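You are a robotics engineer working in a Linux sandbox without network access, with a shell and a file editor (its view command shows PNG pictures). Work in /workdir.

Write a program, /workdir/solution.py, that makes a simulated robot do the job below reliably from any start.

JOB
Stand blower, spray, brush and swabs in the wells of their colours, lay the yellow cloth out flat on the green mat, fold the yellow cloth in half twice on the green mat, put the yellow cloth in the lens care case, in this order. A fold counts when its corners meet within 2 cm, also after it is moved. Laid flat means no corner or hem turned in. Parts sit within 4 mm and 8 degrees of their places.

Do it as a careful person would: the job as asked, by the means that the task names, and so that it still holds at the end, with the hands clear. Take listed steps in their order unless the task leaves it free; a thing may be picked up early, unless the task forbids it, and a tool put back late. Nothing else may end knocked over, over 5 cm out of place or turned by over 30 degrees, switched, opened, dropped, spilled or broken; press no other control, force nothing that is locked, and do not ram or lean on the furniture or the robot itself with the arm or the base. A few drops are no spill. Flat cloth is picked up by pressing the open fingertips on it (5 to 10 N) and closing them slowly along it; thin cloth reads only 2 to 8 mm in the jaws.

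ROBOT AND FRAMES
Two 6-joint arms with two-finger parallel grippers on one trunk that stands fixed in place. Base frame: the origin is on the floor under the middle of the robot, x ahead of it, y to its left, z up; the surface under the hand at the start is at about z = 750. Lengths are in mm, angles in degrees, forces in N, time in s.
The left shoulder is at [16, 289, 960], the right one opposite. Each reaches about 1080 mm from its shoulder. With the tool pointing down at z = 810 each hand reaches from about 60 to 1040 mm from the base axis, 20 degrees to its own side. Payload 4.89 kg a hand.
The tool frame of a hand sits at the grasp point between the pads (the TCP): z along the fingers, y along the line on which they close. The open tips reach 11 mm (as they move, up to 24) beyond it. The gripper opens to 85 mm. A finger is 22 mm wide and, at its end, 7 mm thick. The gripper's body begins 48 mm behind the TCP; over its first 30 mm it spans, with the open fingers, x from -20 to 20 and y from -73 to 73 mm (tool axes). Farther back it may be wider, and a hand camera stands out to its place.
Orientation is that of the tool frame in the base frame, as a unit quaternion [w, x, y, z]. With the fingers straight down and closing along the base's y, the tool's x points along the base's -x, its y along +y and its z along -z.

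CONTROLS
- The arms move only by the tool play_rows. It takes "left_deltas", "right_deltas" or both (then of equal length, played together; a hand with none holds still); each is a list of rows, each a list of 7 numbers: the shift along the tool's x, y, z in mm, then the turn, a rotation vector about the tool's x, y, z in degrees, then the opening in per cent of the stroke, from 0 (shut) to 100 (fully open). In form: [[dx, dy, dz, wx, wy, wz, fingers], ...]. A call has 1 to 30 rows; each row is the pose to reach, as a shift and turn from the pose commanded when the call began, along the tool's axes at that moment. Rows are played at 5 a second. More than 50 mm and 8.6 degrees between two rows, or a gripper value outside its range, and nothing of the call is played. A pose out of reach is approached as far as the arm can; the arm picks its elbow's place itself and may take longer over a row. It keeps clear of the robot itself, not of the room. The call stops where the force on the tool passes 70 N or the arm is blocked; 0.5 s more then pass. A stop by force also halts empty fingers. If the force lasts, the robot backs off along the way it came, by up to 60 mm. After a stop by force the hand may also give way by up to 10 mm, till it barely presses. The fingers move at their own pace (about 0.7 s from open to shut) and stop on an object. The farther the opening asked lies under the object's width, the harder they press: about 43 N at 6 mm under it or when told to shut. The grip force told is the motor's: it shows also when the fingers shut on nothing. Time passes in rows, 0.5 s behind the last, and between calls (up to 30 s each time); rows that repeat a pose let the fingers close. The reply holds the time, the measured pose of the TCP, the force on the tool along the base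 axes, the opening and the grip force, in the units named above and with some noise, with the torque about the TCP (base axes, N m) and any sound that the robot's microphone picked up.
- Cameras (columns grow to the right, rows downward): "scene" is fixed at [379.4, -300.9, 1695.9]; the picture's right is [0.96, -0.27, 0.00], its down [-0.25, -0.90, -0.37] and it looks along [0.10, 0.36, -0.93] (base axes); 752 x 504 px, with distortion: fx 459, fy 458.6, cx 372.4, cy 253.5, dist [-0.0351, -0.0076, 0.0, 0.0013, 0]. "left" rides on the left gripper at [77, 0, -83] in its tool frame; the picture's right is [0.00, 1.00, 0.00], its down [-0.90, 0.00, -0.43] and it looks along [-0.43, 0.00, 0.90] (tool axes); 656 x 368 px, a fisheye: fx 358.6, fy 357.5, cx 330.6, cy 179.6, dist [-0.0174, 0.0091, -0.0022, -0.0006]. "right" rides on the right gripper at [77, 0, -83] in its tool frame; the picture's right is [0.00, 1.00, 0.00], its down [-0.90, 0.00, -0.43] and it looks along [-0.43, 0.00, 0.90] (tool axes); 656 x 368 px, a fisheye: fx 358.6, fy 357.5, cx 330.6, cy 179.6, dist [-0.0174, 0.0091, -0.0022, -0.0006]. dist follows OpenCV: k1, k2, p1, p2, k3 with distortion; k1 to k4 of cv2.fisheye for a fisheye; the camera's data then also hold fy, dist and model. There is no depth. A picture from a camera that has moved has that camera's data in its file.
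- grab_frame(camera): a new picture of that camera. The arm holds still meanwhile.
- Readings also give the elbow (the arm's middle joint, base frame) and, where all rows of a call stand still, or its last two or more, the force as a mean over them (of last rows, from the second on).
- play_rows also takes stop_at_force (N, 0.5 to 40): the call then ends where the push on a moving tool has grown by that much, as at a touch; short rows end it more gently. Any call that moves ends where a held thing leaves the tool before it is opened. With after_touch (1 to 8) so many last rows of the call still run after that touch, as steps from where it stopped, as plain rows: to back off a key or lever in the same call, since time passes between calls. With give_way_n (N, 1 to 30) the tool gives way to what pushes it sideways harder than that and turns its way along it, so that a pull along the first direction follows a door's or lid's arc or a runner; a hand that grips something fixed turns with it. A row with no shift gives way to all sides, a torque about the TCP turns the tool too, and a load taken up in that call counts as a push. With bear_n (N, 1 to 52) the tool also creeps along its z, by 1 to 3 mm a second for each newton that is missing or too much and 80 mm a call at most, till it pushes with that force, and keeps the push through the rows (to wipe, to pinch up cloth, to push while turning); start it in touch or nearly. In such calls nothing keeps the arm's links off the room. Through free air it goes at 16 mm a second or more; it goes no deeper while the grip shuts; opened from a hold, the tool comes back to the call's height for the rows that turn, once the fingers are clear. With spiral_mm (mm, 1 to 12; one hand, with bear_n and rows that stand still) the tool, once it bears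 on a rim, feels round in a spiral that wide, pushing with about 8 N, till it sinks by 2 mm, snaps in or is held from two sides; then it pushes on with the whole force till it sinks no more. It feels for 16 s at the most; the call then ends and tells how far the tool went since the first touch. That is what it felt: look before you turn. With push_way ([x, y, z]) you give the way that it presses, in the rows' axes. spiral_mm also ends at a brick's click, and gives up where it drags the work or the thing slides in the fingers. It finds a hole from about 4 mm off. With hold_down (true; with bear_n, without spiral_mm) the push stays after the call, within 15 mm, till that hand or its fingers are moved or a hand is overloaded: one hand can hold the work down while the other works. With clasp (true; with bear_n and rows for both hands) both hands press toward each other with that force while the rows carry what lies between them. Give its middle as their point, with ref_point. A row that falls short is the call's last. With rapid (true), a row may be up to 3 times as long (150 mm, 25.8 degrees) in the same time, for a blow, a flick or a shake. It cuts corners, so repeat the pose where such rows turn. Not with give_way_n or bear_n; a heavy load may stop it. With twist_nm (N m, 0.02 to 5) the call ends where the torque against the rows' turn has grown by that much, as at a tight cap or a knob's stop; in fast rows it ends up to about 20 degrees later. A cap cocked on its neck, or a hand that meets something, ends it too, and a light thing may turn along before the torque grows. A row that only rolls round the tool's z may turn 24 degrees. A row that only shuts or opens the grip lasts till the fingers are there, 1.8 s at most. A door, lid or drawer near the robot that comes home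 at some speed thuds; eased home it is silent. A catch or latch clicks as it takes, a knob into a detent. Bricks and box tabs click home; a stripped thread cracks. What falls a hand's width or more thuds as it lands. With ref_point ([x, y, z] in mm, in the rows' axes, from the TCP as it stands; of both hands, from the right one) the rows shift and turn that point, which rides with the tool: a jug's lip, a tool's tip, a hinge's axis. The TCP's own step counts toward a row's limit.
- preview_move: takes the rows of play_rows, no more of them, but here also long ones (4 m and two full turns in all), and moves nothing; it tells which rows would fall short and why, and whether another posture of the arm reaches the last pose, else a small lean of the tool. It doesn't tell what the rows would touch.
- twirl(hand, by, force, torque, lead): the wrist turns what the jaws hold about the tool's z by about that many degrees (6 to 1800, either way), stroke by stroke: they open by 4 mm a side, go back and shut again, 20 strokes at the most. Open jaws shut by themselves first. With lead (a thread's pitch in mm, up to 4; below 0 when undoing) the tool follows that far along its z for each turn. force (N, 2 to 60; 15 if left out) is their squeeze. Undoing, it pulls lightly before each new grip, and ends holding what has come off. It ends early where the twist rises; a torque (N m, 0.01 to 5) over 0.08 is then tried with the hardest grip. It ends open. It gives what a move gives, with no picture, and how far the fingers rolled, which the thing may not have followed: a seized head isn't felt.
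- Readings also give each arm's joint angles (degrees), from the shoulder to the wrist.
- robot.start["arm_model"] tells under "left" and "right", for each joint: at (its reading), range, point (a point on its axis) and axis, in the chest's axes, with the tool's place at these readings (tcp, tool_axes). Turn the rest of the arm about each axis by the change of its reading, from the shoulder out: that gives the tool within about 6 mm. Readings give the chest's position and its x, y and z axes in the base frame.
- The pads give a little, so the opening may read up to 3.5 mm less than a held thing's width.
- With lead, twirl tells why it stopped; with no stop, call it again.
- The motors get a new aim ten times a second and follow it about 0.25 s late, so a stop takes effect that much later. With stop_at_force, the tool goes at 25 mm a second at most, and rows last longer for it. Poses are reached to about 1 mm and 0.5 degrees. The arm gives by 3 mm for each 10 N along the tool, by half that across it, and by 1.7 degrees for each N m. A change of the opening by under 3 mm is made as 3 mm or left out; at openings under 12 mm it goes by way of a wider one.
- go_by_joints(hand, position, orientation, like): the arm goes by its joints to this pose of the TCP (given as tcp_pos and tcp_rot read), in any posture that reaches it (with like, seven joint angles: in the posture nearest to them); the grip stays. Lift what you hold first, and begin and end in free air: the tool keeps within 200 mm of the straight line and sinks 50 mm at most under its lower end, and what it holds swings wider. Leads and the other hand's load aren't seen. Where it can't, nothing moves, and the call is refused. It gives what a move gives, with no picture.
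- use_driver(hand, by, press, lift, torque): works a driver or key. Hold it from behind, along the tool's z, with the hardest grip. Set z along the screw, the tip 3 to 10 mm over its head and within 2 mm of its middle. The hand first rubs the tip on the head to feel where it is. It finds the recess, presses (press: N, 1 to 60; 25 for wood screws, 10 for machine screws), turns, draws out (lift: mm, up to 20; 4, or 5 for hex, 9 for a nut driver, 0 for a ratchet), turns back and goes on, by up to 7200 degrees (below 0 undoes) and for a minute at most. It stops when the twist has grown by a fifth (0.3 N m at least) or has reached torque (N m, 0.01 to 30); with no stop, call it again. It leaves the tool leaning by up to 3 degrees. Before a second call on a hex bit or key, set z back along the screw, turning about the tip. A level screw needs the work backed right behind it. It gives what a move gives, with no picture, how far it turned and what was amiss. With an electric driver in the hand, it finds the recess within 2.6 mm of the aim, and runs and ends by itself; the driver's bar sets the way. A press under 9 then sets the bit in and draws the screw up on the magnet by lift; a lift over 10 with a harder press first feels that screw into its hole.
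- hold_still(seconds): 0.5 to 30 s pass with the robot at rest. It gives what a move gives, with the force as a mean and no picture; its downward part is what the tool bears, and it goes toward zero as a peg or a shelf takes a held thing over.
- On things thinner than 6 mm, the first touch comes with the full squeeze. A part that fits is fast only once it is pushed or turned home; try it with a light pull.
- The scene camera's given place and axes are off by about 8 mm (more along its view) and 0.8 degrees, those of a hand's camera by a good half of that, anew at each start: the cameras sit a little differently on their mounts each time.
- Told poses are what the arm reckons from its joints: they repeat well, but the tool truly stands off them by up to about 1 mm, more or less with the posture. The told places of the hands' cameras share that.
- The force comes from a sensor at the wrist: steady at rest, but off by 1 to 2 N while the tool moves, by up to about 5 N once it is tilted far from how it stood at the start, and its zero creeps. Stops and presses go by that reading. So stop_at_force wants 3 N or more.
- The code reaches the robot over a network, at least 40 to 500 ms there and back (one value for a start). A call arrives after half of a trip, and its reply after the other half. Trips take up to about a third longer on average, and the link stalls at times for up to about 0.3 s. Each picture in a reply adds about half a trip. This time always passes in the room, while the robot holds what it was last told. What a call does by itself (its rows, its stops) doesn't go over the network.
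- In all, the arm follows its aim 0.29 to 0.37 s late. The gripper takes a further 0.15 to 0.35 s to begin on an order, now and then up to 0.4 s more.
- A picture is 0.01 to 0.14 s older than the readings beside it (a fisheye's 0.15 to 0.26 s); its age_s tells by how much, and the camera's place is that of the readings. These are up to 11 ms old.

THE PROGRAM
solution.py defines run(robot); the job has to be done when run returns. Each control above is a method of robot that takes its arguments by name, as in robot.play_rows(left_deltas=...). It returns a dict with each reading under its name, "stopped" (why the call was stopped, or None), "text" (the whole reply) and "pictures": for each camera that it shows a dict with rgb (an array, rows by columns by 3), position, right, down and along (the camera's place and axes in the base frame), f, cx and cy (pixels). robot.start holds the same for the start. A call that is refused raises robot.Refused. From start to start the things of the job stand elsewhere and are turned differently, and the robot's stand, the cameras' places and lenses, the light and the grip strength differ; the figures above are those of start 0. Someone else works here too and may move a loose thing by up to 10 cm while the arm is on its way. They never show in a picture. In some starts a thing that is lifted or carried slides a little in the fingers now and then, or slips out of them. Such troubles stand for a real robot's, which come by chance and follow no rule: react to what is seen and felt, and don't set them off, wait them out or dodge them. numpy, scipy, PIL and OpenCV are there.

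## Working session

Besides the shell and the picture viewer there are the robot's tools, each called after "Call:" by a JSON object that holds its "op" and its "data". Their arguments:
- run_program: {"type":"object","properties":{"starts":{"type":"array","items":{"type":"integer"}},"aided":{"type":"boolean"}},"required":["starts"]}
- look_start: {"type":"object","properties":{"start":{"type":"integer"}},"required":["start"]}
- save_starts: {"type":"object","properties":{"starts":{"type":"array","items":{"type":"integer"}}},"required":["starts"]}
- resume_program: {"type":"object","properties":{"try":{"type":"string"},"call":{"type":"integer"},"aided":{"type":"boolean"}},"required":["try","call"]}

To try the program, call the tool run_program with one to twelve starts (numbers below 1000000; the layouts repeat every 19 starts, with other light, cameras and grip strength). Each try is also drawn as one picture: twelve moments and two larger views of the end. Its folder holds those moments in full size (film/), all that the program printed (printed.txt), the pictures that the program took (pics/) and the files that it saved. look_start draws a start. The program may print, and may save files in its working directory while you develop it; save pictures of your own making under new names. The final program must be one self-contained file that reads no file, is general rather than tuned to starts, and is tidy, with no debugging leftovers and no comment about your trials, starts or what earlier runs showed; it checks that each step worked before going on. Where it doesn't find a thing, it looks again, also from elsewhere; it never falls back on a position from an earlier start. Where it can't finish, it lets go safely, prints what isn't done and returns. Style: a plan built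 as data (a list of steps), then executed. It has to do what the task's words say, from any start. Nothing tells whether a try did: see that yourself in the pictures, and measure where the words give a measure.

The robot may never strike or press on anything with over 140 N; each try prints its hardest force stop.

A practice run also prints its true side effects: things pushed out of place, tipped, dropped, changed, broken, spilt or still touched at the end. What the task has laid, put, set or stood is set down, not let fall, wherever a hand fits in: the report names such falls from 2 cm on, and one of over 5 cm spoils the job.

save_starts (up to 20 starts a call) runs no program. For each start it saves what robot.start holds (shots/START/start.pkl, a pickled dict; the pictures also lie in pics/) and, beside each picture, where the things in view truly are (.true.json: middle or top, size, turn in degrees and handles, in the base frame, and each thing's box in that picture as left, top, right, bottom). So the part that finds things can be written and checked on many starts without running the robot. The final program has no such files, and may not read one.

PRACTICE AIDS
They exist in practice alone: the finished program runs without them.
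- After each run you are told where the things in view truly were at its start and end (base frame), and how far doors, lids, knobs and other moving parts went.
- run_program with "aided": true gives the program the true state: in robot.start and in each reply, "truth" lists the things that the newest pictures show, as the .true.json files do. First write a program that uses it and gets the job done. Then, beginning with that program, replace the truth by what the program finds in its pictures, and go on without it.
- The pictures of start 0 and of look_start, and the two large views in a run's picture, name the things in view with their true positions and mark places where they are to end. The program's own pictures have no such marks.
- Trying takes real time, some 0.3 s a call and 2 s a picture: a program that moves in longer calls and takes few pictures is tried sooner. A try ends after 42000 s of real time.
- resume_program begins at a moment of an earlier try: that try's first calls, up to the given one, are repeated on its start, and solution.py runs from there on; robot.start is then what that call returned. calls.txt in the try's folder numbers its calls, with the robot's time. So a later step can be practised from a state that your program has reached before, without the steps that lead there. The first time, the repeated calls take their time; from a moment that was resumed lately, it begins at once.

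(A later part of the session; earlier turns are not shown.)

```bash
cd /workdir; cat dev/e16.py
```

```text
STYLES = {'A15': (15, 15, 90, 34.), 'A30': (30, 13, 90, 32.), 'A38': (38, 13, 90, 44.), 'B24': (13, 24, 0, 30.), 'B30': (13, 30, 0, 30.), 'D': (26, 26, 45, 32.)}
TABLE = {114: ('B24 B24 B24', 3, 15, 45), 115: ('B30 B30 B24', 3, 12, 45), 116: ('A30 A30 A30', 3, 15, 25), 119: ('A38 A30 A38', 6, 15, 45),
         120: ('D D B24', 3, 18, 45), 121: ('A15 A15 B30', 6, 12, 45), 122: ('B24 A30 B30', 3, 15, None), 123: ('A30 B24 D', 3, 15, 45),
         124: ('B30 A15 A30', 6, 15, 25), 125: ('D A38 B24', 3, 12, 25), 126: ('A15 B30 B30', 3, 15, 45), 130: ('A38 B24 A30', 6, 18, 45)}
def fine_grips(b, ends, turn, lay, style):
    u, v, phi, gap = STYLES[style]; cs = [corner_near(b.cloth, e, 1) for e in ends]
    outward = heading(cs[1].tip - cs[0].tip) - 90; far = unit(lay)[0] > 0
    grips, inward, yaws = {}, {}, {}
    for hand, k in zip(HANDS, (1, 0) if far else (0, 1)):
        c, s = cs[k], (1, -1)[k]; square = outward + 135 * s; skew = np.clip(wrap(c.inward - square), -20, 20)
        along, normal = square + skew - 45 * s, square + skew + 45 * s
        yaws[hand] = b.mat.angle - OUTWARD[hand] * (phi if far else {0: 0, 45: 135, 90: 90}[phi])
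        grips[hand] = Pose(at(c.tip + unit(along) * v + unit(normal) * u, CLEAR_Z), yaws[hand] - turn + skew, gap)
        inward[hand] = unit(along + phi * s)
    return grips, inward, yaws
def sweep_shut(rig, inward, force, lift=14):
    begin = {h: rig.aim[h] for h in inward}
    def pose(h, g): return begin[h]._replace(pos=begin[h].pos + at(inward[h] * (begin[h].gap - g) / 2, 0), gap=g)
    try:
        rig.move({h: [pose(h, g) for g in (*np.repeat(np.linspace(begin[h].gap, 13, 5)[1:], 2), 2.)] + [pose(h, 2.)._replace(gap=0.)] for h in inward}, bear_n=force)
        rig.move({h: [rig.changed(h, lift)] for h in inward}, hold=1)
    except Slipped: return False
    note('PINCH', [rig.width(h) for h in inward])
    return all(rig.pinches(h) for h in inward)
def fine_spread(b, ends, turn, lay, style):
    rig = b.rig; u, v, phi, gap = STYLES[style]; note('STYLE', style, 'lay', lay, 'turn', turn)
    grips, inward, yaws = fine_grips(b, ends, turn, lay, style)
    if style == 'A15':
        if not pinch(rig, grips): return
    else:
        touch_down(rig, grips, 7)
        if not sweep_shut(rig, inward, 7): release(rig, HANDS, 40); return
    home, way = cloth_home(b), unit(lay); begin = {h: rig.aim[h] for h in HANDS}
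    middle, span = (begin['left'].pos + begin['right'].pos)[:2] / 2, norm(begin['left'].pos - begin['right'].pos); across = b.mat.angle + 90
    def holding(xy, z, apart, share=1.0):
        side = unit(across - turn * (1 - share)) * apart / 2
        return {h: Pose(at(xy + OUTWARD[h] * side, z), share * yaws[h] + (1 - share) * begin[h].yaw, 0.0) for h in HANDS}
    hanging, slack = home - way * 60, max(span - 8, 150)
    rig.move(together(*[holding(middle + (hanging - middle) * k, 830 + 240 * k, span + (slack - span) * k, k) for k in np.linspace(0, 1, 7)]), step=35, hold=1)
    rig.move(together(holding(hanging, 1070, slack + 60)), step=4, stop_at_force=3)
    span = norm(rig.pos('left') - rig.pos('right')) - 3; note('TAUT', span, rig.width('left'), rig.width('right')); rig.view('scene'); ct('hanging')
    if not all(rig.pinches(h) for h in HANDS): raise Slipped('cloth')
    sin, cos = np.sin(np.radians(phi)), np.cos(np.radians(phi))
    end = home + way * (CLOTH_SIDE / 2 - u - sin * gap / 2 - 8)
    if way[0] > 0:
        back = home - way * (MAT_SIZE[0] / 2 + 25); stations = [(hanging, 1070), (back, 1060), (back, 830), (back + way * 40, 800), (end - way * 30, 797)]
    else:
        back = home - way * 185
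        while not all(rig.reaches(h, p) for h, p in holding(back, 1030, span).items()): back = back + way * 10
        stations = [(hanging, 1070), (back, 1030), (back + way * 15, 995), (back + way * 60, 975), (end - way * 45, 805)]
    path = [holding(xy, z, span) for xy, z in stations]
    if style == 'A15':
        rig.move(together(*path, holding(end, 788, span)), step=25)
        rig.move({h: [rig.changed(h, gap=44.)] for h in HANDS}, hold=2); rig.move({h: [rig.changed(h, 40)] for h in HANDS}, step=25)
        rig.view('scene'); ct('released')
        rig.move(together(holding(end + way * 24, 828, 160), holding(end + way * 24, 787, 160), holding(end + way * 6, 786, 160), holding(end - way * 6, 781, 160)), step=12, hold=1)
        rig.move({h: [rig.aim[h]] for h in HANDS}, hold=3, bear_n=4)
        rig.move({h: [rig.changed(h, pos=rig.aim[h].pos + at(way * 28, 0))] for h in HANDS}, step=6, hold=1, bear_n=4)
    else:
        rig.move(together(*path, holding(end + way * 6 * sin, 791, span), holding(end + way * 6 * sin, 791, span), holding(end, 779, span - 8 * cos)), step=25, hold=1)
        spy(rig, 'left'); rig.move({h: [rig.aim[h]] for h in HANDS}, hold=3, bear_n=4)
        out = {h: way * sin + unit(across) * OUTWARD[h] * cos for h in HANDS}; low = {h: rig.aim[h] for h in HANDS}
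        def opened(h, g, more=0.): return low[h]._replace(pos=low[h].pos + at(out[h] * g / 2 + more * (way * 10 + unit(across) * OUTWARD[h] * (1 + 4 * cos)), 0), gap=g)
        rig.move({h: [opened(h, g) for g in np.repeat(np.linspace(13, gap + 2, 4), 2)] + [opened(h, gap + 2, .5), opened(h, gap + 2, 1.)] for h in HANDS}, hold=1, bear_n=4)
        spy(rig, 'left')
    rig.move({h: [rig.changed(h, 20), rig.changed(h, 70)] for h in HANDS}, step=25)
def flatten(b, styles):
    near = b.heap.mean(axis=0) if len(b.heap) else search_cloth(b); tried = []; done = 0
    for attempt in range(8):
        cloth = see_cloth(b, near); t = truth('yellow cloth'); oc = np.array(t['own_corners']); near = cloth_home(b); side = norm(oc - np.roll(oc, 1, 0)).min()
        if done >= 2 and t['lies_open'] >= 0.98 and side > 238 or done >= 3 and t['lies_open'] >= 0.94 and side > 224: return True
        if attempt == 7: return t['lies_open'] >= 0.93 and side > 220
        try:
            if norm(cloth.outline.mean(axis=0) - near) > 110: near = tow(b, cloth)
            elif hem := best_hem(b, cloth, tried):
                _, grips, turn, lay, ends = hem; tried = tried[-1:] + [ends]
                if norm(ends[0] - ends[1]) > 225 and all(abs(corner_near(cloth, e, 1).angle - 90) < 22 for e in ends) and t['lies_open'] > 0.75:
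                    done += 1; fine_spread(b, ends, turn, lay, styles[(done - 1) % 3])
                elif pinch(b.rig, grips): spread(b, grips, turn, lay)
            else: near = hang_out(b, cloth, attempt)
        except (Slipped, Blocked) as e: note('EXC', e); give_up_hold(b)
def drape(b):
    rig = b.rig; oc = ct('flat'); order = np.argsort(-oc[:, 1]); ends = [sorted(order[:2], key=lambda i: oc[i, 0]), sorted(order[2:], key=lambda i: oc[i, 0])]
    b.ends = ends; p, q = oc[ends[0], :2].mean(0), oc[ends[1], :2].mean(0); a = heading(p - q) - 90
    grips = {'left': Pose(at(p - unit(a + 90) * 14, CLEAR_Z), a - 90, 34.), 'right': Pose(at(q + unit(a + 90) * 14, CLEAR_Z), a + 90, 34.)}
    if not pinch(rig, grips): raise Spoiled
    rig.move({h: [rig.changed(h, pos=at(rig.aim[h].pos, 905))] for h in HANDS}, step=25); rig.view('scene'); ct('draped')
    lay_down(rig, HANDS, unit(a), b.on_mat(20, -8), 108, 158, MAT_Z, 0, 30)
    see_cloth(b, b.on_mat(-30, 0)); note('GAPS fold1', gaps(ct('fold1')), b.cloth.size)
def open_ends(b):
    t = np.array(truth('yellow cloth')['own_corners']); return t[b.ends[0], :2].mean(0), t[b.ends[1], :2].mean(0)
def table_edge(b): return b.on_mat(-154, 0)[0]
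def shove(b, contacts, angle, goals, goal_angle, gap):
    rig = b.rig
    start = {h: Pose(at(c + unit(angle) * 21, CLEAR_Z), angle, gap) for h, c in contacts.items()}
    touch_down(rig, start, 2.5); z = {h: rig.pos(h)[2] - 0.2 for h in start}; note('LEVEL', z)
    rig.move({h: [Pose(at(contacts[h] + unit(angle) * 11, z[h]), angle, gap), Pose(at(goals[h] + unit(goal_angle) * 11, z[h]), goal_angle, gap)] for h in start}, step=5, hold=1)
    spy(rig, list(start)[0])
    rig.move({h: [rig.changed(h, pos=rig.aim[h].pos + at(unit(goal_angle) * 7, 2)), rig.changed(h, pos=rig.aim[h].pos + at(unit(goal_angle) * 12, 80))] for h in start}, step=20)
def push_strip(b, spot, over, slant):
    for _ in range(2):
        cl, cr = open_ends(b); a = heading(cl - cr) - 90; m = (cl + cr) / 2; half = norm(cl - cr) / 2
        reach = half - 16 if spot == 'end' else 0; miss = (m + unit(a + 90) * reach)[0] - (table_edge(b) - over); note('OVER', over - miss, 'angle', a)
        if miss < 3: return
        goal_a = b.mat.angle + slant; goal = np.array([table_edge(b) - over + reach * unit(goal_a)[1], m[1] - 61 * (unit(goal_a)[1] - unit(a)[1]) - miss * unit((a + goal_a) / 2)[1]])
        depth = {h: (edge_along(b.cloth, m + turned([60, OUTWARD[h] * 80], a), unit(a)) - m) @ unit(a) for h in HANDS}
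        shove(b, {h: m + turned([depth[h], OUTWARD[h] * 80], a) for h in HANDS}, a, {h: goal + turned([depth[h], OUTWARD[h] * 80], goal_a) for h in HANDS}, goal_a, 28.)
        see_cloth(b, b.on_mat(-80, 0)); note('GAPS pushed', gaps(ct('pushed')), b.cloth.size)
def face_grip(rig, hand, place, inward, yaw, lean):
    shut = tips_at(Pose(None, yaw, 0.0), place, MAT_Z + 5, inward * lean)
    grip = shut._replace(gap=54.0); before = grip._replace(pos=grip.pos - rotation(grip).apply([0, 0, 50]))
    rig.go(hand, *rig.over(hand, before, CLEAR_Z), hold=2); spy(rig, hand); f0 = rig.force(hand)
    rig.go(hand, grip, step=15, hold=2); spy(rig, hand); note('ATGRIP', rig.pos(hand) - grip.pos, rig.force(hand) - f0)
    rig.go(hand, *[grip._replace(gap=g) for g in (42, 30, 18, 0)], hold=2); note('FACE', rig.width(hand), rig.pos(hand) - grip.pos, rig.force(hand) - f0); spy(rig, hand); ct('gripped')
    rig.aim[hand] = shut
def crease_grip(b, hand, edge, across, yaw):
    rig = b.rig; grip = Pose(at(edge + across * (17 - 22), CLEAR_Z), yaw, 34.)
    rig.go(hand, *rig.over(hand, grip, 960)); touch_down(rig, {hand: grip}, 6)
    ok = sweep_shut(rig, {hand: -across}, 6, 3); spy(rig, hand); ct('helper'); return ok
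def tip_of(pose): return pose.pos + tip_reach(pose.gap) * rotation(pose).apply([0, 0, 1])
def p3(b, over, lean2):
    rig = b.rig; push_strip(b, 'end', over, 12); save_state(b, 'edge'); b.park('right')
    cl, cr = open_ends(b); a = heading(cl - cr) - 90; across, along = unit(a), unit(a - 90)
    start = cl + along * 16; bite = (table_edge(b) + 4 - start[0]) / across[0]; start = start + across * bite; note('BITE', bite)
    face_grip(rig, 'left', start, across, a + 90, 50); run = norm(cl - cr) - 32; hands = ['left']
    if lean2 is not None:
        if not crease_grip(b, 'right', edge_along(b.cloth, cl + along * 15 + across * 60, across), across, a - 90): note('HELPER MISSED')
        hands = list(HANDS)
    begin = {h: rig.aim[h] for h in hands}; tips = {h: tip_of(begin[h]) for h in hands}
    def arch(angles):
        path = {h: [] for h in hands}
        for t in np.radians(angles):
            shift, z = along * run * (1 - np.cos(t)) / 2, MAT_Z + 5 + 15 * t / np.pi + 72 * np.sin(t)
            path['left'].append(tips_at(Pose(None, a + 90 - np.degrees(t), 0.), tips['left'][:2] + shift, z, across * 50))
            if 'right' in path: path['right'].append(tips_at(begin['right'], tips['right'][:2] + shift, z, -along * lean2 * max(2 * t / np.pi - .6, 0) / 1.4))
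        return path
    rig.move(arch([15, 30, 50, 70, 90]), step=15, hold=1); spy(rig, 'left'); rig.view('scene'); ct('arch')
    rig.move(arch([110, 130, 150, 165, 180]), step=12, hold=1); spy(rig, 'left'); note('GAPS down', gaps(ct('down')))
    if 'right' in hands:
        rig.go('right', rig.changed('right', gap=30.), hold=2); p = rig.aim['right']
        rig.go('right', p._replace(pos=p.pos - rotation(p).apply([0, 0, 40])), p._replace(pos=p.pos + at(along * 130, 130), lean=(0., 0.)), step=20); spy(rig, 'right'); ct('helper off')
    open_away(rig, 'left', across, 40., 25)
    see_cloth(b, b.on_mat(-70, -50)); note('GAPS fold2', gaps(ct('fold2')), b.cloth.size)
def open_away(rig, hand, way, gap, back):
    rig.go(hand, rig.changed(hand, gap=gap), hold=3); spy(rig, hand); ct('opened'); p = rig.aim[hand]
    rig.go(hand, p._replace(pos=p.pos + at(-way * back * .5, 1)), p._replace(pos=p.pos + at(-way * back, 12)), p._replace(pos=p.pos + at(-way * (back + 5), 50)), step=10)
    rig.go(hand, rig.changed(hand, 70, lean=(0., 0.)))
def p6(b, over, lean2):
    rig = b.rig; push_strip(b, 'middle', over, 0); save_state(b, 'edge'); b.park('left')
    cl, cr = open_ends(b); a = heading(cl - cr) - 90; across, along = unit(a), unit(a - 90); m = (cl + cr) / 2
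    bite = (table_edge(b) + 4 - m[0]) / across[0]; note('BITE', bite)
    face_grip(rig, 'right', m + across * bite, across, a + 90, 50)
    if not crease_grip(b, 'left', edge_along(b.cloth, m + across * 60, across), across, a - 90): note('HELPER MISSED')
    begin = {h: rig.aim[h] for h in HANDS}; tips = {h: tip_of(begin[h]) for h in HANDS}
    def held(fwd, s, z, share=0.):
        return {'right': tips_at(Pose(None, a + 90 - 90 * share, 0.), tips['right'][:2] + across * fwd + along * s, MAT_Z + z, across * 50),
                'left': tips_at(begin['left'], tips['left'][:2] + across * fwd + along * s, MAT_Z + z, -along * lean2 * share)}
    rig.move(together(held(0, 0, 40), held(45, 0, 140), held(45, -60, 140)), step=20, hold=3); spy(rig, 'right'); rig.view('scene'); ct('draped')
    rig.move(together(held(45, -50, 112), held(45, 50, 30, .7), held(45, 95, 16, 1.)), step=15, hold=1); spy(rig, 'right'); note('GAPS down', gaps(ct('down')))
    rig.go('left', rig.changed('left', gap=30.), hold=2); p = rig.aim['left']
    rig.go('left', p._replace(pos=p.pos - rotation(p).apply([0, 0, 40])), p._replace(pos=p.pos + at(across * 40 - along * 170, 130), lean=(0., 0.)), step=20)
    open_away(rig, 'right', across, 14., 30)
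    see_cloth(b, b.on_mat(-40, 30)); note('GAPS fold2', gaps(ct('fold2')), b.cloth.size)
def packet_frame(b):
    p = b.cloth; c = np.array(truth('yellow cloth')['own_corners'])[:, :2].mean(0); a = p.angle
    return c, a, np.sign((p.middle - c) @ unit(a + 90))
def to_tray(b, over):
    rig, hand = b.rig, 'left'
    for _ in range(2):
        p = b.cloth; c, a, s = packet_frame(b); spot = c + unit(a + 90) * s * 42; miss = spot[0] - (table_edge(b) - over); note('OVER2', over - miss, 'angle', a)
        if miss < 3: break
        b.park('right'); contact = edge_along(p, p.middle, unit(a)); local = turned(contact - spot, -a); goal_a = b.mat.angle
        goal = np.array([table_edge(b) - over + turned(local, goal_a)[0], contact[1] - miss * unit(a / 2)[1]])
        shove(b, {hand: contact}, a, {hand: goal}, goal_a, 64.)
        see_cloth(b, p.middle - [miss, 0]); note('GAPS pushed2', gaps(ct('pushed2')), b.cloth.size)
    save_state(b, 'edge2'); b.park('right'); c, a, s = packet_frame(b); spot = c + unit(a + 90) * s * 42; way = unit(a); bite = (table_edge(b) + 4 - spot[0]) / way[0]; note('BITE2', bite)
    face_grip(rig, hand, spot + way * bite, way, a - 90, 45); begin = rig.aim[hand]; t0 = tip_of(begin)[:2]
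    rig.go(hand, *[tips_at(begin, t0 + way * f, MAT_Z + z, way * l) for f, z, l in ((5, 25, 45), (40, 80, 40), (85, 130, 35), (85, 230, 35))], step=20, hold=2)
    spy(rig, hand); rig.view('scene'); note('GAPS hang', gaps(ct('hang')), rig.width(hand))
    tray = on_case(b.case, TRAY_MIDDLE); psi = min((wrap(b.case.angle + k) for k in (0, 90, 180)), key=lambda x: abs(x - 15)); way = unit(psi); note('PSI', psi)
    def held(f, z): return tips_at(Pose(None, psi - 90, 0.), tray + way * f - unit(psi + 90) * s * 19, CASE_FLOOR_Z + z, way * 35)
    rig.go(hand, held(72, 227), step=30); rig.go(hand, held(72, 122), step=20, hold=3); spy(rig, hand); ct('over tray')
    rig.go(hand, held(64, 100), held(-20, 32), held(-36, 20), step=12, hold=1); spy(rig, hand); note('GAPS laid', gaps(ct('laid')), rig.force(hand))
    open_away(rig, hand, way, 36., 10)
    view = b.look_at(hand, tray, 1050); note('GAPS tray', gaps(ct('tray')), 'tray', tray)
    oc = ct('before dab'); spot = oc[:, :2].mean(0) + way * 9 + unit(psi + 90) * s * 25
    touch_down(rig, {hand: Pose(at(spot, CLEAR_Z), psi - 90, 0.)}, 4, CASE_FLOOR_Z + 12); rig.go(hand, rig.changed(hand, 20), rig.changed(hand, 90), step=20)
    view = b.look_at(hand, tray, 1050); note('GAPS final', gaps(ct('final')))
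def run(robot):
    b = Bench(Spy(robot)); rig = b.rig
    styles, kind, over, lean2 = TABLE[START]; V.update(air=12); note('V', TABLE[START])
    try:
        survey(b); make_room(b)
        if not flatten(b, styles.split()): note('NOT FLAT'); return
        save_state(b, 'flat'); drape(b); save_state(b, 'strip')
        (p3 if kind == 3 else p6)(b, over, lean2); save_state(b, 'packet')
        if b.cloth.size.max() < 175: to_tray(b, over)
    except Exception: note(traceback.format_exc()); print('exception')
```

```bash
cd /workdir; cat dev/src/40_items.py
```

```text
# ---------------------------------------------------------------- the work place

CLEAR_Z = 905.0     # a hand's grasp point at this height passes over everything on the table


class Bench:
    """The robot and what is known of the things before it."""

    def __init__(self, robot):
        self.rig = Rig(robot)
        self.mat = None
        self.case = None
        self.case_home = None
        self.loose = {}     # item name -> where it stands on the table
        self.stood = []     # the items in their wells
        self.heap = np.zeros((0, 2))
        self.cloth = None
        self.busy = None    # the hand that carries an item

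    def on_mat(self, x, y):
        return self.mat.middle + turned([x, y], self.mat.angle)

    def idle_gap(self, hand):
        return self.rig.aim[hand].gap if hand == self.busy else OPEN

    def rest_pose(self, hand):
        return Pose(np.array([340.0, OUTWARD[hand] * 520, 1030.0]), 0.0, self.idle_gap(hand))

    def park(self, *hands):
        rig = self.rig
        away = [hand for hand in hands if norm(rig.aim[hand].pos - self.rest_pose(hand).pos) > 10]
        if away:
            rig.move({hand: rig.over(hand, self.rest_pose(hand), CLEAR_Z) for hand in away})

    def look(self, hand, pose):
        pose = pose._replace(gap=self.idle_gap(hand))
        self.rig.go(hand, *self.rig.over(hand, pose, CLEAR_Z), hold=2)
        return self.rig.view(hand)

    def look_at(self, hand, xy, height, yaw=0.0):
        """A view with a place in the middle of the part of the picture that the fingers leave free."""
        pose = camera_over(xy, height, yaw, 0.3 * (height - TABLE_Z))
        while not self.rig.reaches(hand, pose):
            pose = pose._replace(pos=pose.pos + at(unit(heading(self.rig.shoulder[hand] - pose.pos)), 0) * 10)
        return self.look(hand, pose)

    def overview(self):
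        """Views of the whole work place, from the scene camera and from both hands."""
        rig = self.rig
        self.park(*HANDS)
        views = [rig.view('scene')]
        for hand in HANDS:
            views.append(self.look_at(hand, self.on_mat(0, OUTWARD[hand] * 280), 1150))
        return views


def survey(bench):
    """Finds the mat, measures how the cameras sit, then finds the case, the items and the cloth."""
    rig = bench.rig
    start_views = [View(picture) for picture in rig.robot.start['pictures'].values()]
    bench.park(*HANDS)
    shots = [('scene', rig.picture('scene'))]
    ahead = np.array([600.0, 0.0])
    mat = find_mat([View(shots[0][1])], ahead, 500) or find_mat(start_views, ahead, 500)
    for hand in HANDS:
        if mat is None:
            mat = find_mat([bench.look_at(hand, ahead + [0, OUTWARD[hand] * 100], 1250)], ahead, 500)
            bench.park(hand)
    if mat is None:
        raise Trouble('the green mat is not in sight')
    bench.mat = mat
    for yaw, height, back in ((80, 1010, 90), (0, 1100, 130), (-80, 1050, 110)):
        rig.move({hand: [camera_over(bench.on_mat(-40, OUTWARD[hand] * 240), height, OUTWARD[hand] * yaw, back)]
                  for hand in HANDS}, hold=2)
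        shots += [(hand, rig.picture(hand)) for hand in HANDS]
    rig.mounts, misses = fit_mounts(shots, mat.middle)
    note('mounts', rig.mounts, len(misses), np.median(misses))
    views = [View(picture, rig.mounts[name]) for name, picture in shots]
    bench.mat = find_mat(views, mat.middle, 300) or mat
    bench.case = find_case(views[:1] + views[1::2], bench.on_mat(0, 250), 300)
    if bench.case is None:
        locate_case(bench, 'left')
    take_stock(bench, views[:1] + views[2::2], bench.on_mat(0, -280), 300)


def take_stock(bench, views, near, half):
    """Notes where the loose items and the cloth are."""
    for item in ITEMS:
        if item not in bench.stood:
            place = find_item(views, item, near, half, exclude=lambda xy: in_case(bench, xy))
            if place is not None:
                bench.loose[item.name] = place
    plan = Plan(views[0], near, half, TABLE_Z + 15, 10.0)
    bench.heap = plan.xy[largest_patch(is_colour(plan.rgb, 'yellow'))]


def in_case(bench, xy):
    return box_distance(xy, bench.case.middle, CASE_SIZE, bench.case.angle) < 8


def locate_case(bench, hand, view=None):
    """Finds the case again: in a given view, then from above, then from everywhere."""
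    near = bench.case.middle if bench.case else bench.on_mat(0, 250)
    case = view and find_case([view], near, 130)
    case = case or find_case([bench.look_at(hand, near, 1100)], near, 200)
    case = case or find_case(bench.overview(), bench.on_mat(0, 200), 450)
    if not case:
        raise Trouble('the lens care case is not in sight')
    bench.case = case
    return case


# ---------------------------------------------------------------- standing the items

def obstacles(bench, but=None):
    """Places, radii and top heights of what stands about."""
    things = [(bench.loose[i.name], i.width / 2, TABLE_Z + item_height(i))
              for i in ITEMS if i.name in bench.loose and i is not but]
    things += [(on_case(bench.case, i.well), i.width / 2, CASE_FLOOR_Z + item_height(i)) for i in bench.stood]
    return things


def hand_clearance(bench, xy, yaw, but=None):
    """The room between a low hand (fingers, knuckles and camera) and the things that stand about."""
    room = [min(box_distance(place, xy, (34, 136), yaw), box_distance(place, xy - unit(yaw) * 70, (50, 40), yaw) + 25) - radius
            for place, radius, _ in obstacles(bench, but)]
    return min(room, default=100.0)


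def grasp_yaw(bench, hand, item, place, liked):
    def merit(yaw):
        tips = place + np.outer([-1, 1], unit(yaw + 90)) * (item.width / 2 + 16)
        cloth = min(norm(bench.heap[:, None] - tips).min(initial=30.0), 30)
        return min(hand_clearance(bench, place, yaw, item), 25) + 0.4 * cloth - 0.02 * abs(yaw - liked)
    return max(bench.rig.bearing(hand, place) + np.arange(-140, 141, 10), key=merit)


def carry_path(bench, item, start, goal):
    """Poses that take an item from one pose to another, as low as the things on the way allow."""
    count = int(max(norm(goal.pos[:2] - start.pos[:2]) / 15, 1)) + 1
    poses = [between(start, goal, share) for share in np.linspace(0, 1, count + 1)]
    xy = np.array([pose.pos[:2] for pose in poses])
    foot = np.full(len(xy), MAT_Z + 12)
    foot[box_distance(xy, bench.case.middle, CASE_SIZE, bench.case.angle) < 45] = CASE_TOP_Z + 14
    if len(bench.heap):
        foot[norm(xy[:, None] - bench.heap).min(axis=1) < item.width / 2 + 12] = TABLE_Z + 70
    for place, radius, top in obstacles(bench, item):
        for k, pose in enumerate(poses):
            if norm(xy[k] - place) < radius + item.width / 2 + 8 or \
                    box_distance(place, xy[k], (30, item.width + 24), pose.yaw) < radius + 4:
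                foot[k] = max(foot[k], top + 10)
            elif box_distance(place, xy[k], (40, 140), pose.yaw) < radius + 6:
                foot[k] = max(foot[k], top - item.grip_height - 5)
    foot = ndimage.maximum_filter1d(foot, 3)
    foot = np.max(foot - 15 * np.abs(np.arange(len(xy))[:, None] - np.arange(len(xy))), axis=1)
    lifted = [pose._replace(pos=at(pose.pos, z + item.grip_height)) for pose, z in zip(poses, foot)]
    bends = [k for k in range(len(xy)) if k in (0, len(xy) - 1) or abs(foot[k - 1] - 2 * foot[k] + foot[k + 1]) > 1]
    return [lifted[k] for k in bends] + [goal]


def holds(rig, hand, item):
    return -4.5 < rig.width(hand) - item.width < 7


def pick_item(bench, hand, item, liked_yaw):
    """Takes an upright item from the table; False if it is not where it was last seen or is missed."""
    rig = bench.rig
    gap = item.width + 24
    place = bench.loose[item.name]
    height = CLEAR_Z
    for _ in range(5):
        yaw = grasp_yaw(bench, hand, item, place, liked_yaw) if height == CLEAR_Z else rig.aim[hand].yaw
        pose = Pose(at(place, height), yaw, gap)
        if not rig.reaches(hand, pose):
            return False
        rig.go(hand, *(rig.over(hand, pose, CLEAR_Z) if height == CLEAR_Z else [pose]), hold=2)
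        view = rig.view(hand)
        seen = find_item([view], item, place, 130, exclude=lambda xy: in_case(bench, xy))
        if seen is None:
            del bench.loose[item.name]
            return False
        shift, place = norm(seen - place), seen
        bench.loose[item.name] = place
        if height < CLEAR_Z and shift < 4:
            break
        height = CLEAR_Z if shift > 15 else TABLE_Z + item_height(item) + tip_reach(gap) + 8
    else:
        return False
    grip = Pose(at(place, TABLE_Z + item.grip_height), rig.aim[hand].yaw, gap)
    rig.go(hand, grip._replace(pos=at(place, height)))
    if rig.go(hand, grip, step=5, stop_at_force=5):
        rig.go(hand, rig.changed(hand, 70))
        return False
    rig.go(hand, grip._replace(gap=item.width + 6), grip._replace(gap=item.width - 7), hold=1)
    if not holds(rig, hand, item):
        rig.go(hand, grip, rig.changed(hand, 70, gap=gap))
        return False
    del bench.loose[item.name]
    bench.busy = hand
    return True


def let_go(bench, hand, item):
    """Opens the fingers round a standing item and lifts them clear of it."""
    rig, bench.busy = bench.rig, None
    loose = rig.changed(hand, gap=item.width + 12)
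    rig.go(hand, loose, hold=1)
    rig.go(hand, loose._replace(pos=loose.pos + [0, 0, item_height(item) - item.grip_height + 35]), step=20)


def set_down(bench, hand, item, place):
    rig = bench.rig
    above = rig.changed(hand, pos=at(place, MAT_Z + item.grip_height + 12))
    rig.go(hand, *carry_path(bench, item, rig.aim[hand], above), step=30)
    rig.go(hand, rig.changed(hand, -30), step=3, stop_at_force=4)
    let_go(bench, hand, item)
    bench.loose[item.name] = np.asarray(place, float)


def free_spot(bench, item, hands):
    """A place on or by the mat, clear of other things, that the given hands reach."""
    def merit(xy):
        room = [norm(xy - place) - radius for place, radius, _ in obstacles(bench, item)]
        room += [box_distance(xy, bench.case.middle, CASE_SIZE, bench.case.angle) + 20,
                 norm(bench.heap - xy).min(initial=200.0) + 20]
        return min(*room, 95) - 0.05 * norm(xy - bench.on_mat(-40, -60))
    places = [bench.on_mat(x - 10, y - 20) for x, y in grid((80, 20), (120, 20))]
    return max((xy for xy in places
                if all(bench.rig.reaches(h, Pose(at(xy, CLEAR_Z), 0.0, OPEN), 25) for h in hands)), key=merit)


def well_poses(bench, hand, item):
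    """Where the hand holds an item to look at its well, and where the item then stands in it."""
    well = on_case(bench.case, item.well)
    for yaw in (*bench.rig.yaws(hand, well, bench.case.angle + 180, 360), *bench.rig.yaws(hand, well, bench.case.angle, 360)):
        across = unit(bench.case.angle + 90)
        looking = Pose(at(well - 45 * across, CASE_TOP_Z + 16 + item.grip_height), yaw, item.width - 7)
        seated = looking._replace(pos=at(well, CASE_FLOOR_Z + item.grip_height))
        if all(bench.rig.reaches(hand, p._replace(pos=at(p.pos, CLEAR_Z + 20))) for p in (looking, seated)):
            return looking, seated
    return None


def lower_into(rig, hand, item, mouth):
    """Lowers the held item into the well under a pose, feeling round the rim if it catches; True once it is in."""
    def depth():
        return WELL_TOP_Z + item.grip_height - rig.pos(hand)[2]

    rig.go(hand, mouth._replace(pos=at(mouth.pos, rig.aim[hand].pos[2])), mouth, step=15, hold=1)
    rig.go(hand, mouth._replace(pos=mouth.pos - [0, 0, 38]), step=3, stop_at_force=5)
    caught = depth()
    note('depth', caught)
    if caught > 12:
        return True
    rig.go(hand, rig.aim[hand], hold=2, bear_n=9, spiral_mm=5)
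    note('spiral', depth(), rig.pos(hand) - mouth.pos, rig.readings['text'][:400].replace('\n', ' | '))
    return depth() > min(caught + 9, 13)


def put_in_well(bench, hand, item):
    """Stands the held item in its well; False if it is still in the hand."""
    rig = bench.rig
    empty = [i for i in ITEMS if i not in bench.stood]
    for _ in range(3):
        poses = well_poses(bench, hand, item)
        if poses is None:
            return False
        looking, seated = poses
        rig.go(hand, *carry_path(bench, item, rig.aim[hand], looking), step=35, hold=2)
        if not holds(rig, hand, item):
            raise Slipped(item.name)
        case = find_well(rig.view(hand), bench.case, item, empty)
        if case is None:
            rig.go(hand, rig.changed(hand, 170), hold=2)
            locate_case(bench, hand, rig.view(hand))
            continue
        bench.case = case
        if lower_into(rig, hand, item, seated._replace(pos=at(on_case(case, item.well), WELL_TOP_Z + 9 + item.grip_height))):
            let_go(bench, hand, item)
            return True
        rig.go(hand, rig.changed(hand, 30), step=15)
    return False


def stands_in_well(bench, hand, item):
    rig = bench.rig
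    rig.go(hand, rig.changed(hand, pos=at(rig.aim[hand].pos, CLEAR_Z + 10), gap=OPEN), hold=2)
    view = rig.view(hand)
    for _ in range(2):
        well = on_case(bench.case, item.well)
        place = find_item([view], item, well, 12, CASE_FLOOR_Z)
        note('stands', None if place is None else place - well)
        if place is not None and norm(place - well) < 5:
            return True
        view = bench.look_at(hand, bench.case.middle, 1080)
        locate_case(bench, hand, view)
    return False


def stand_item(bench, item):
    rig = bench.rig
    for _ in range(8):
        if item.name not in bench.loose:
            take_stock(bench, bench.overview(), bench.on_mat(0, -100), 500)
            if item.name not in bench.loose:
                continue
        above = Pose(at(bench.loose[item.name], CLEAR_Z), 0.0, OPEN)
        takers = [hand for hand in HANDS[::-1] if rig.reaches(hand, above, 20)]
        if not takers:
            raise Trouble(f'the {item.name} is out of reach')
        hand = next((h for h in takers if well_poses(bench, h, item)), takers[0])
        bench.park(other(hand))
        poses = well_poses(bench, hand, item)
        try:
            if not pick_item(bench, hand, item, poses[0].yaw if poses else rig.aim[hand].yaw):
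                continue
            if not put_in_well(bench, hand, item):
                set_down(bench, hand, item, free_spot(bench, item, HANDS))
            elif stands_in_well(bench, hand, item):
                bench.stood.append(item)
                return
        except (Slipped, Blocked):
            bench.busy = None
            rig.go(hand, rig.changed(hand, 80, gap=OPEN))
    raise Trouble(f'the {item.name} does not stand in its well')


# ---------------------------------------------------------------- making room on the mat

WORK_SIZE = MAT_SIZE + [40, -10]


def free_table(views, case, near):
    """A map of how far each place is from anything that lies on the table, the case apart."""
    plans = [Plan(view, near, 420, TABLE_Z, 3.0) for view in views]
    bare = np.any([(is_colour(p.rgb, 'wood') | is_colour(p.rgb, 'green')) & p.seen for p in plans], axis=0)
    bare |= box_distance(plans[0].xy, case.middle, CASE_SIZE, case.angle) < 18
    return plans[0], ndimage.distance_transform_edt(~ndimage.binary_opening(~bare, np.ones((4, 4)))) * 3.0


def slide_case(bench, goal):
    """Takes the case by a wall of its tray and slides it, unturned, till its middle is at the goal."""
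    rig, hand = bench.rig, 'left'
    bench.park(other(hand))
    for _ in range(4):
        case = locate_case(bench, hand)
        shift = goal - case.middle
        if norm(shift) < 12:
            return
        grips = []
        for local, along in (((0, -136), 0), ((-98.5, -45), 90), ((98.5, -45), 90)):
            xy = on_case(case, local)
            for yaw in rig.yaws(hand, xy, case.angle + along):
                pose = Pose(at(xy, CASE_TOP_Z + 6), yaw, 24.0)
                if all(rig.reaches(hand, pose._replace(pos=at(p, CLEAR_Z))) for p in (xy, xy + shift)):
                    grips.append((min(hand_clearance(bench, xy, yaw), 50) - 0.3 * xy[1] - 0.05 * abs(yaw), pose))
        if not grips:
            break
        pose = max(grips, key=lambda grip: grip[0])[1]
        above = pose._replace(pos=pose.pos + [0, 0, 26])
        try:
            rig.go(hand, *rig.over(hand, above, CLEAR_Z))
            if not rig.go(hand, pose, step=5, stop_at_force=6):
                rig.go(hand, pose._replace(gap=0.0), hold=1)
                if rig.width(hand) > 0.4:
                    rig.go(hand, rig.changed(hand, 4), hold=2)
                    end = rig.changed(hand, pos=rig.aim[hand].pos + at(shift, 0))
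                    rig.go(hand, between(rig.aim[hand], end, 0.03), between(rig.aim[hand], end, 0.97), end, step=8)
                    rig.go(hand, rig.changed(hand, -4), step=2)
        except (Slipped, Blocked):
            pass
        rig.go(hand, rig.changed(hand, gap=24.0))
        rig.go(hand, rig.changed(hand, 40))
    if norm(goal - locate_case(bench, hand).middle) > 25:
        raise Trouble('the case could not be slid')


def make_room(bench):
    """Slides the case off the part of the mat that the cloth needs."""
    bench.park('right')
    view = bench.look_at('left', bench.case.middle + [30, 60], 1150)
    case = locate_case(bench, 'left', view)
    rim = np.concatenate([on_case(case, np.linspace(a, b, 25)) for a, b in CASE_WALLS[:4]])

    def overlap(shift):
        return max(-box_distance(rim + shift, bench.mat.middle, WORK_SIZE, bench.mat.angle).min(), 0)

    if overlap(np.zeros(2)) < 15:
        return
    views = [view, bench.look_at('left', case.middle + [60, 140], 1120, -70), bench.rig.view('scene')]
    plan, room = free_table(views, case, case.middle + [0, 60])
    front = turned(rim - bench.mat.middle, -bench.mat.angle)[:, 0].min() + MAT_SIZE[0] / 2
    over_table = rim[turned(rim - bench.mat.middle, -bench.mat.angle)[:, 0] > 50 - MAT_SIZE[0] / 2]

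    def cost(shift):
        tight = max(15 - min(plan.read(room, over_table + shift * [1, share]).min() for share in (0.5, 1)), 0)
        return norm(shift) + 6 * overlap(shift) + 30 * tight + 30 * max(min(front, 0) - front - shift[0], 0)

    shift = min(grid((60, 10), (110, 5)) + [-20, 110], key=cost)
    note('shift', shift, cost(shift))
    bench.case_home = case.middle
    slide_case(bench, case.middle + shift)


def case_back(bench):
    if bench.case_home is not None:
        slide_case(bench, bench.case_home)
        bench.case_home = None
```

```bash
cd /workdir; cat dev/src/10_camera.py
```

```text
"""Stands four lens care items in their wells, spreads and folds the cloth, and packs it.

Lengths are in mm, angles in degrees, forces in N; places are in the base frame.
"""
import itertools
import re
from collections import namedtuple

import cv2
import numpy as np
from scipy import ndimage
from scipy.optimize import least_squares, minimize
from scipy.spatial.transform import Rotation as Rot

HANDS = ('left', 'right')
TABLE_Z = 750.0
MAT_Z = 752.0


class Trouble(Exception):
    """A step cannot be finished."""


# ---------------------------------------------------------------- plane geometry

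def unit(angle):
    return np.array([np.cos(np.radians(angle)), np.sin(np.radians(angle))])


def heading(v):
    return float(np.degrees(np.arctan2(v[1], v[0])))


def turned(points, angle):
    c, s = unit(angle)
    return np.asarray(points, float) @ np.array([[c, s], [-s, c]])


def wrap(angle, near=0.0, period=360.0):
    return (angle - near + period / 2) % period - period / 2 + near


def norm(v):
    return np.linalg.norm(v, axis=-1)


def at(xy, z):
    return np.array([xy[0], xy[1], z], float)


def box_corners(middle, size, angle=0.0):
    signs = np.array([[1, 1], [-1, 1], [-1, -1], [1, -1]])
    return turned(signs * np.asarray(size) / 2, angle) + middle


def box_distance(points, middle, size, angle=0.0):
    """Signed distance of points from a rectangle, negative inside."""
    q = np.abs(turned(np.asarray(points) - middle, -angle)) - np.asarray(size) / 2
    return norm(np.maximum(q, 0)) + np.minimum(q.max(axis=-1), 0)


# ---------------------------------------------------------------- cameras

class View:
    """A picture with its camera; `mount` is a small shift and turn of the camera in its own axes."""

    def __init__(self, picture, mount=None, gap=85.0):
        self.picture = picture
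        self.rgb = np.ascontiguousarray(picture['rgb'])
        self.fisheye = picture.get('model') == 'fisheye'
        self.dist = np.array(picture.get('dist', np.zeros(5)), float)
        self.focal = np.array([picture['f'], picture.get('fy', picture['f'])])
        self.middle = np.array([picture['cx'], picture['cy']])
        self.told_axes = np.stack([picture[k] for k in ('right', 'down', 'along')], axis=1)
        self.eye, self.axes = self.pose(np.zeros(6) if mount is None else mount)
        self.clear = np.ones(self.rgb.shape[:2], np.uint8)
        if self.fisheye:
            finger = FINGER_SHUT + (FINGER_OPEN - FINGER_SHUT) * gap / 85
            for side in (1, -1):
                cv2.fillPoly(self.clear, [np.int32(finger * [side, 1] + self.middle)], 0)

    def pose(self, mount):
        turn = Rot.from_rotvec(mount[3:], degrees=True).as_matrix()
        return self.picture['position'] + self.told_axes @ mount[:3], self.told_axes @ turn

    def project(self, points):
        x, y, z = np.moveaxis((np.asarray(points, float) - self.eye) @ self.axes, -1, 0)
        k = self.dist
        if self.fisheye:
            r = np.maximum(np.hypot(x, y), 1e-9)
            t = np.arctan2(r, z)
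            gain = t * np.polyval([k[3], k[2], k[1], k[0], 1], t * t) / r
            u, v = x * gain, y * gain
            valid = t < 1.35
        else:
            a, b = x / np.maximum(z, 1), y / np.maximum(z, 1)
            r2 = a * a + b * b
            gain = np.polyval([k[4], k[1], k[0], 1], r2)
            u = a * gain + 2 * k[2] * a * b + k[3] * (r2 + 2 * a * a)
            v = b * gain + k[2] * (r2 + 2 * b * b) + 2 * k[3] * a * b
            valid = r2 < 1.6
        return np.where(valid[..., None], np.stack([u, v], -1) * self.focal + self.middle, -1000.0)

    def rays(self, pixels):
        """Unit rays through pixels, in the camera's own axes."""
        matrix = np.array([[self.focal[0], 0, self.middle[0]], [0, self.focal[1], self.middle[1]], [0, 0, 1]])
        undo = cv2.fisheye.undistortPoints if self.fisheye else cv2.undistortPoints
        flat = undo(np.asarray(pixels, float).reshape(-1, 1, 2), matrix, self.dist).reshape(-1, 2)
        rays = np.column_stack([flat, np.ones(len(flat))])
        return rays / norm(rays)[:, None]

    def on_level(self, pixels, z):
        return hit_level(self.eye, self.rays(pixels) @ self.axes.T, z)

    def sample(self, image, points):
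        uv = self.project(points).astype(np.float32)
        grid = uv.reshape(-1, uv.shape[-2], 2)
        out = cv2.remap(image, grid[..., 0], grid[..., 1], cv2.INTER_LINEAR)
        return out.reshape(uv.shape[:-1] + image.shape[2:])


def hit_level(eye, rays, z):
    return eye[:2] + rays[:, :2] * ((z - eye[2]) / np.minimum(rays[:, 2], -1e-3))[:, None]


# A finger's outline in a hand camera's picture, in pixels from the middle.
FINGER_OPEN = np.array([[325, 200], [275, 115], [200, 110], [150, 42], [105, 42], [90, 95], [115, 200]])
FINGER_SHUT = np.array([[290, 200], [130, 90], [60, 80], [38, 14], [-4, 14], [-4, 95], [-4, 200]])


class Plan:
    """A view redrawn from above on the level z: rows run along x, columns along y."""

    def __init__(self, view, middle, half, z, step=1.0):
        self.view, self.z, self.step = view, z, step
        self.origin = np.asarray(middle, float)[:2] - half
        count = int(2 * half / step) + 1
        self.xy = self.origin + step * np.stack(np.mgrid[:count, :count], -1)
        uv = view.project(np.dstack([self.xy, np.full((count, count), z)])).astype(np.float32)
        self.rgb = cv2.remap(view.rgb, uv[..., 0], uv[..., 1], cv2.INTER_LINEAR)
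        self.seen = cv2.remap(view.clear * 255, uv[..., 0], uv[..., 1], cv2.INTER_LINEAR) > 250

    def place(self, pixels):
        return self.origin + self.step * np.asarray(pixels, float)[..., ::-1]

    def read(self, image, xy):
        index = np.moveaxis((np.asarray(xy, float) - self.origin) / self.step, -1, 0)
        return ndimage.map_coordinates(image, index, order=1, mode='constant')


def peak(scores):
    """Place (column, row) and height of a map's peak, to a fraction of a cell."""
    _, top, _, (col, row) = cv2.minMaxLoc(scores)
    place = np.array([col, row], float)
    if 0 < col < scores.shape[1] - 1 and 0 < row < scores.shape[0] - 1:
        for axis, (a, b) in enumerate([(scores[row, col - 1], scores[row, col + 1]),
                                       (scores[row - 1, col], scores[row + 1, col])]):
            place[axis] += 0.5 * (b - a) / max(2 * top - a - b, 1e-6)
    return place, top


def common_marks(first, second, middle, search):
    """Rays of two views to the same marks in the grain of the table top."""
    patch, plans, greys = 14, [], []
    for view in (first, second):
        plan = Plan(view, middle, 330, TABLE_Z)
        grey = np.log(plan.rgb.astype(np.float32)[..., :2].sum(axis=2) + 20)
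        greys.append(cv2.GaussianBlur(grey, (0, 0), 1.2) - cv2.GaussianBlur(grey, (0, 0), 6))
        plans.append(plan)
    bare = [(is_colour(p.rgb, 'wood') | is_colour(p.rgb, 'green')) & p.seen for p in plans]
    usable = ndimage.minimum_filter(ndimage.median_filter(bare[0] & bare[1], 5), 2 * patch + 9, mode='constant')
    usable &= ndimage.minimum_filter(np.ones_like(usable), 2 * (patch + search) + 3, mode='constant')
    marks = cv2.goodFeaturesToTrack(greys[0], 250, 0.002, 12, mask=usable.astype(np.uint8), blockSize=13)
    pairs = []
    for col, row in ([] if marks is None else marks[:, 0].astype(int)):
        reach = patch + search
        scores = cv2.matchTemplate(greys[1][row - reach:row + reach + 1, col - reach:col + reach + 1],
                                   greys[0][row - patch:row + patch + 1, col - patch:col + patch + 1],
                                   cv2.TM_CCOEFF_NORMED)
        place, score = peak(scores)
        if score > 0.7 and np.abs(place - search).max() < search - 1:
            pairs.append([[col, row], place - search + [col, row]])
    pairs = np.array(pairs, float).reshape(-1, 2, 2)
    rays = []
    for k, plan in enumerate(plans):
        points = np.column_stack([plan.place(pairs[:, k]), np.full(len(pairs), TABLE_Z)])
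        rays.append((points - plan.view.eye) @ plan.view.axes)
    levels = np.where(plans[0].read(is_colour(plans[0].rgb, 'green') * 1.0, plans[0].place(pairs[:, 0])) > 0.5,
                      MAT_Z, TABLE_Z)
    return rays[0], rays[1], levels


def fit_mounts(shots, middle):
    """How each camera sits on its mount, from the agreement of its views of the table top."""
    names = sorted({name for name, _ in shots})
    spread = np.concatenate([[8, 8, 12, 0.8, 0.8, 0.8] if n == 'scene' else [4, 4, 4, 0.5, 0.5, 0.5]
                             for n in names])
    values, misses = np.zeros(6 * len(names)), np.zeros(0)
    for search in (26, 6):
        mounts = dict(zip(names, values.reshape(-1, 6)))
        views = [(name, View(picture, mounts[name])) for name, picture in shots]
        links = [(a, b, *common_marks(a[1], b[1], middle, search))
                 for a, b in itertools.combinations(views, 2)]

        def gaps(x):
            trial = dict(zip(names, x.reshape(-1, 6)))
            out = []
            for a, b, rays_a, rays_b, levels in links:
                (eye_a, axes_a), (eye_b, axes_b) = a[1].pose(trial[a[0]]), b[1].pose(trial[b[0]])
                out.append(hit_level(eye_a, rays_a @ axes_a.T, levels) - hit_level(eye_b, rays_b @ axes_b.T, levels))
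            return np.concatenate(out)

        for scale in (4.0, 0.7):
            values = least_squares(lambda x: np.concatenate([gaps(x).ravel(), x / spread]), values,
                                   loss='cauchy', f_scale=scale, x_scale=spread, max_nfev=25).x
        misses = norm(gaps(values))
    return dict(zip(names, values.reshape(-1, 6))), misses
```

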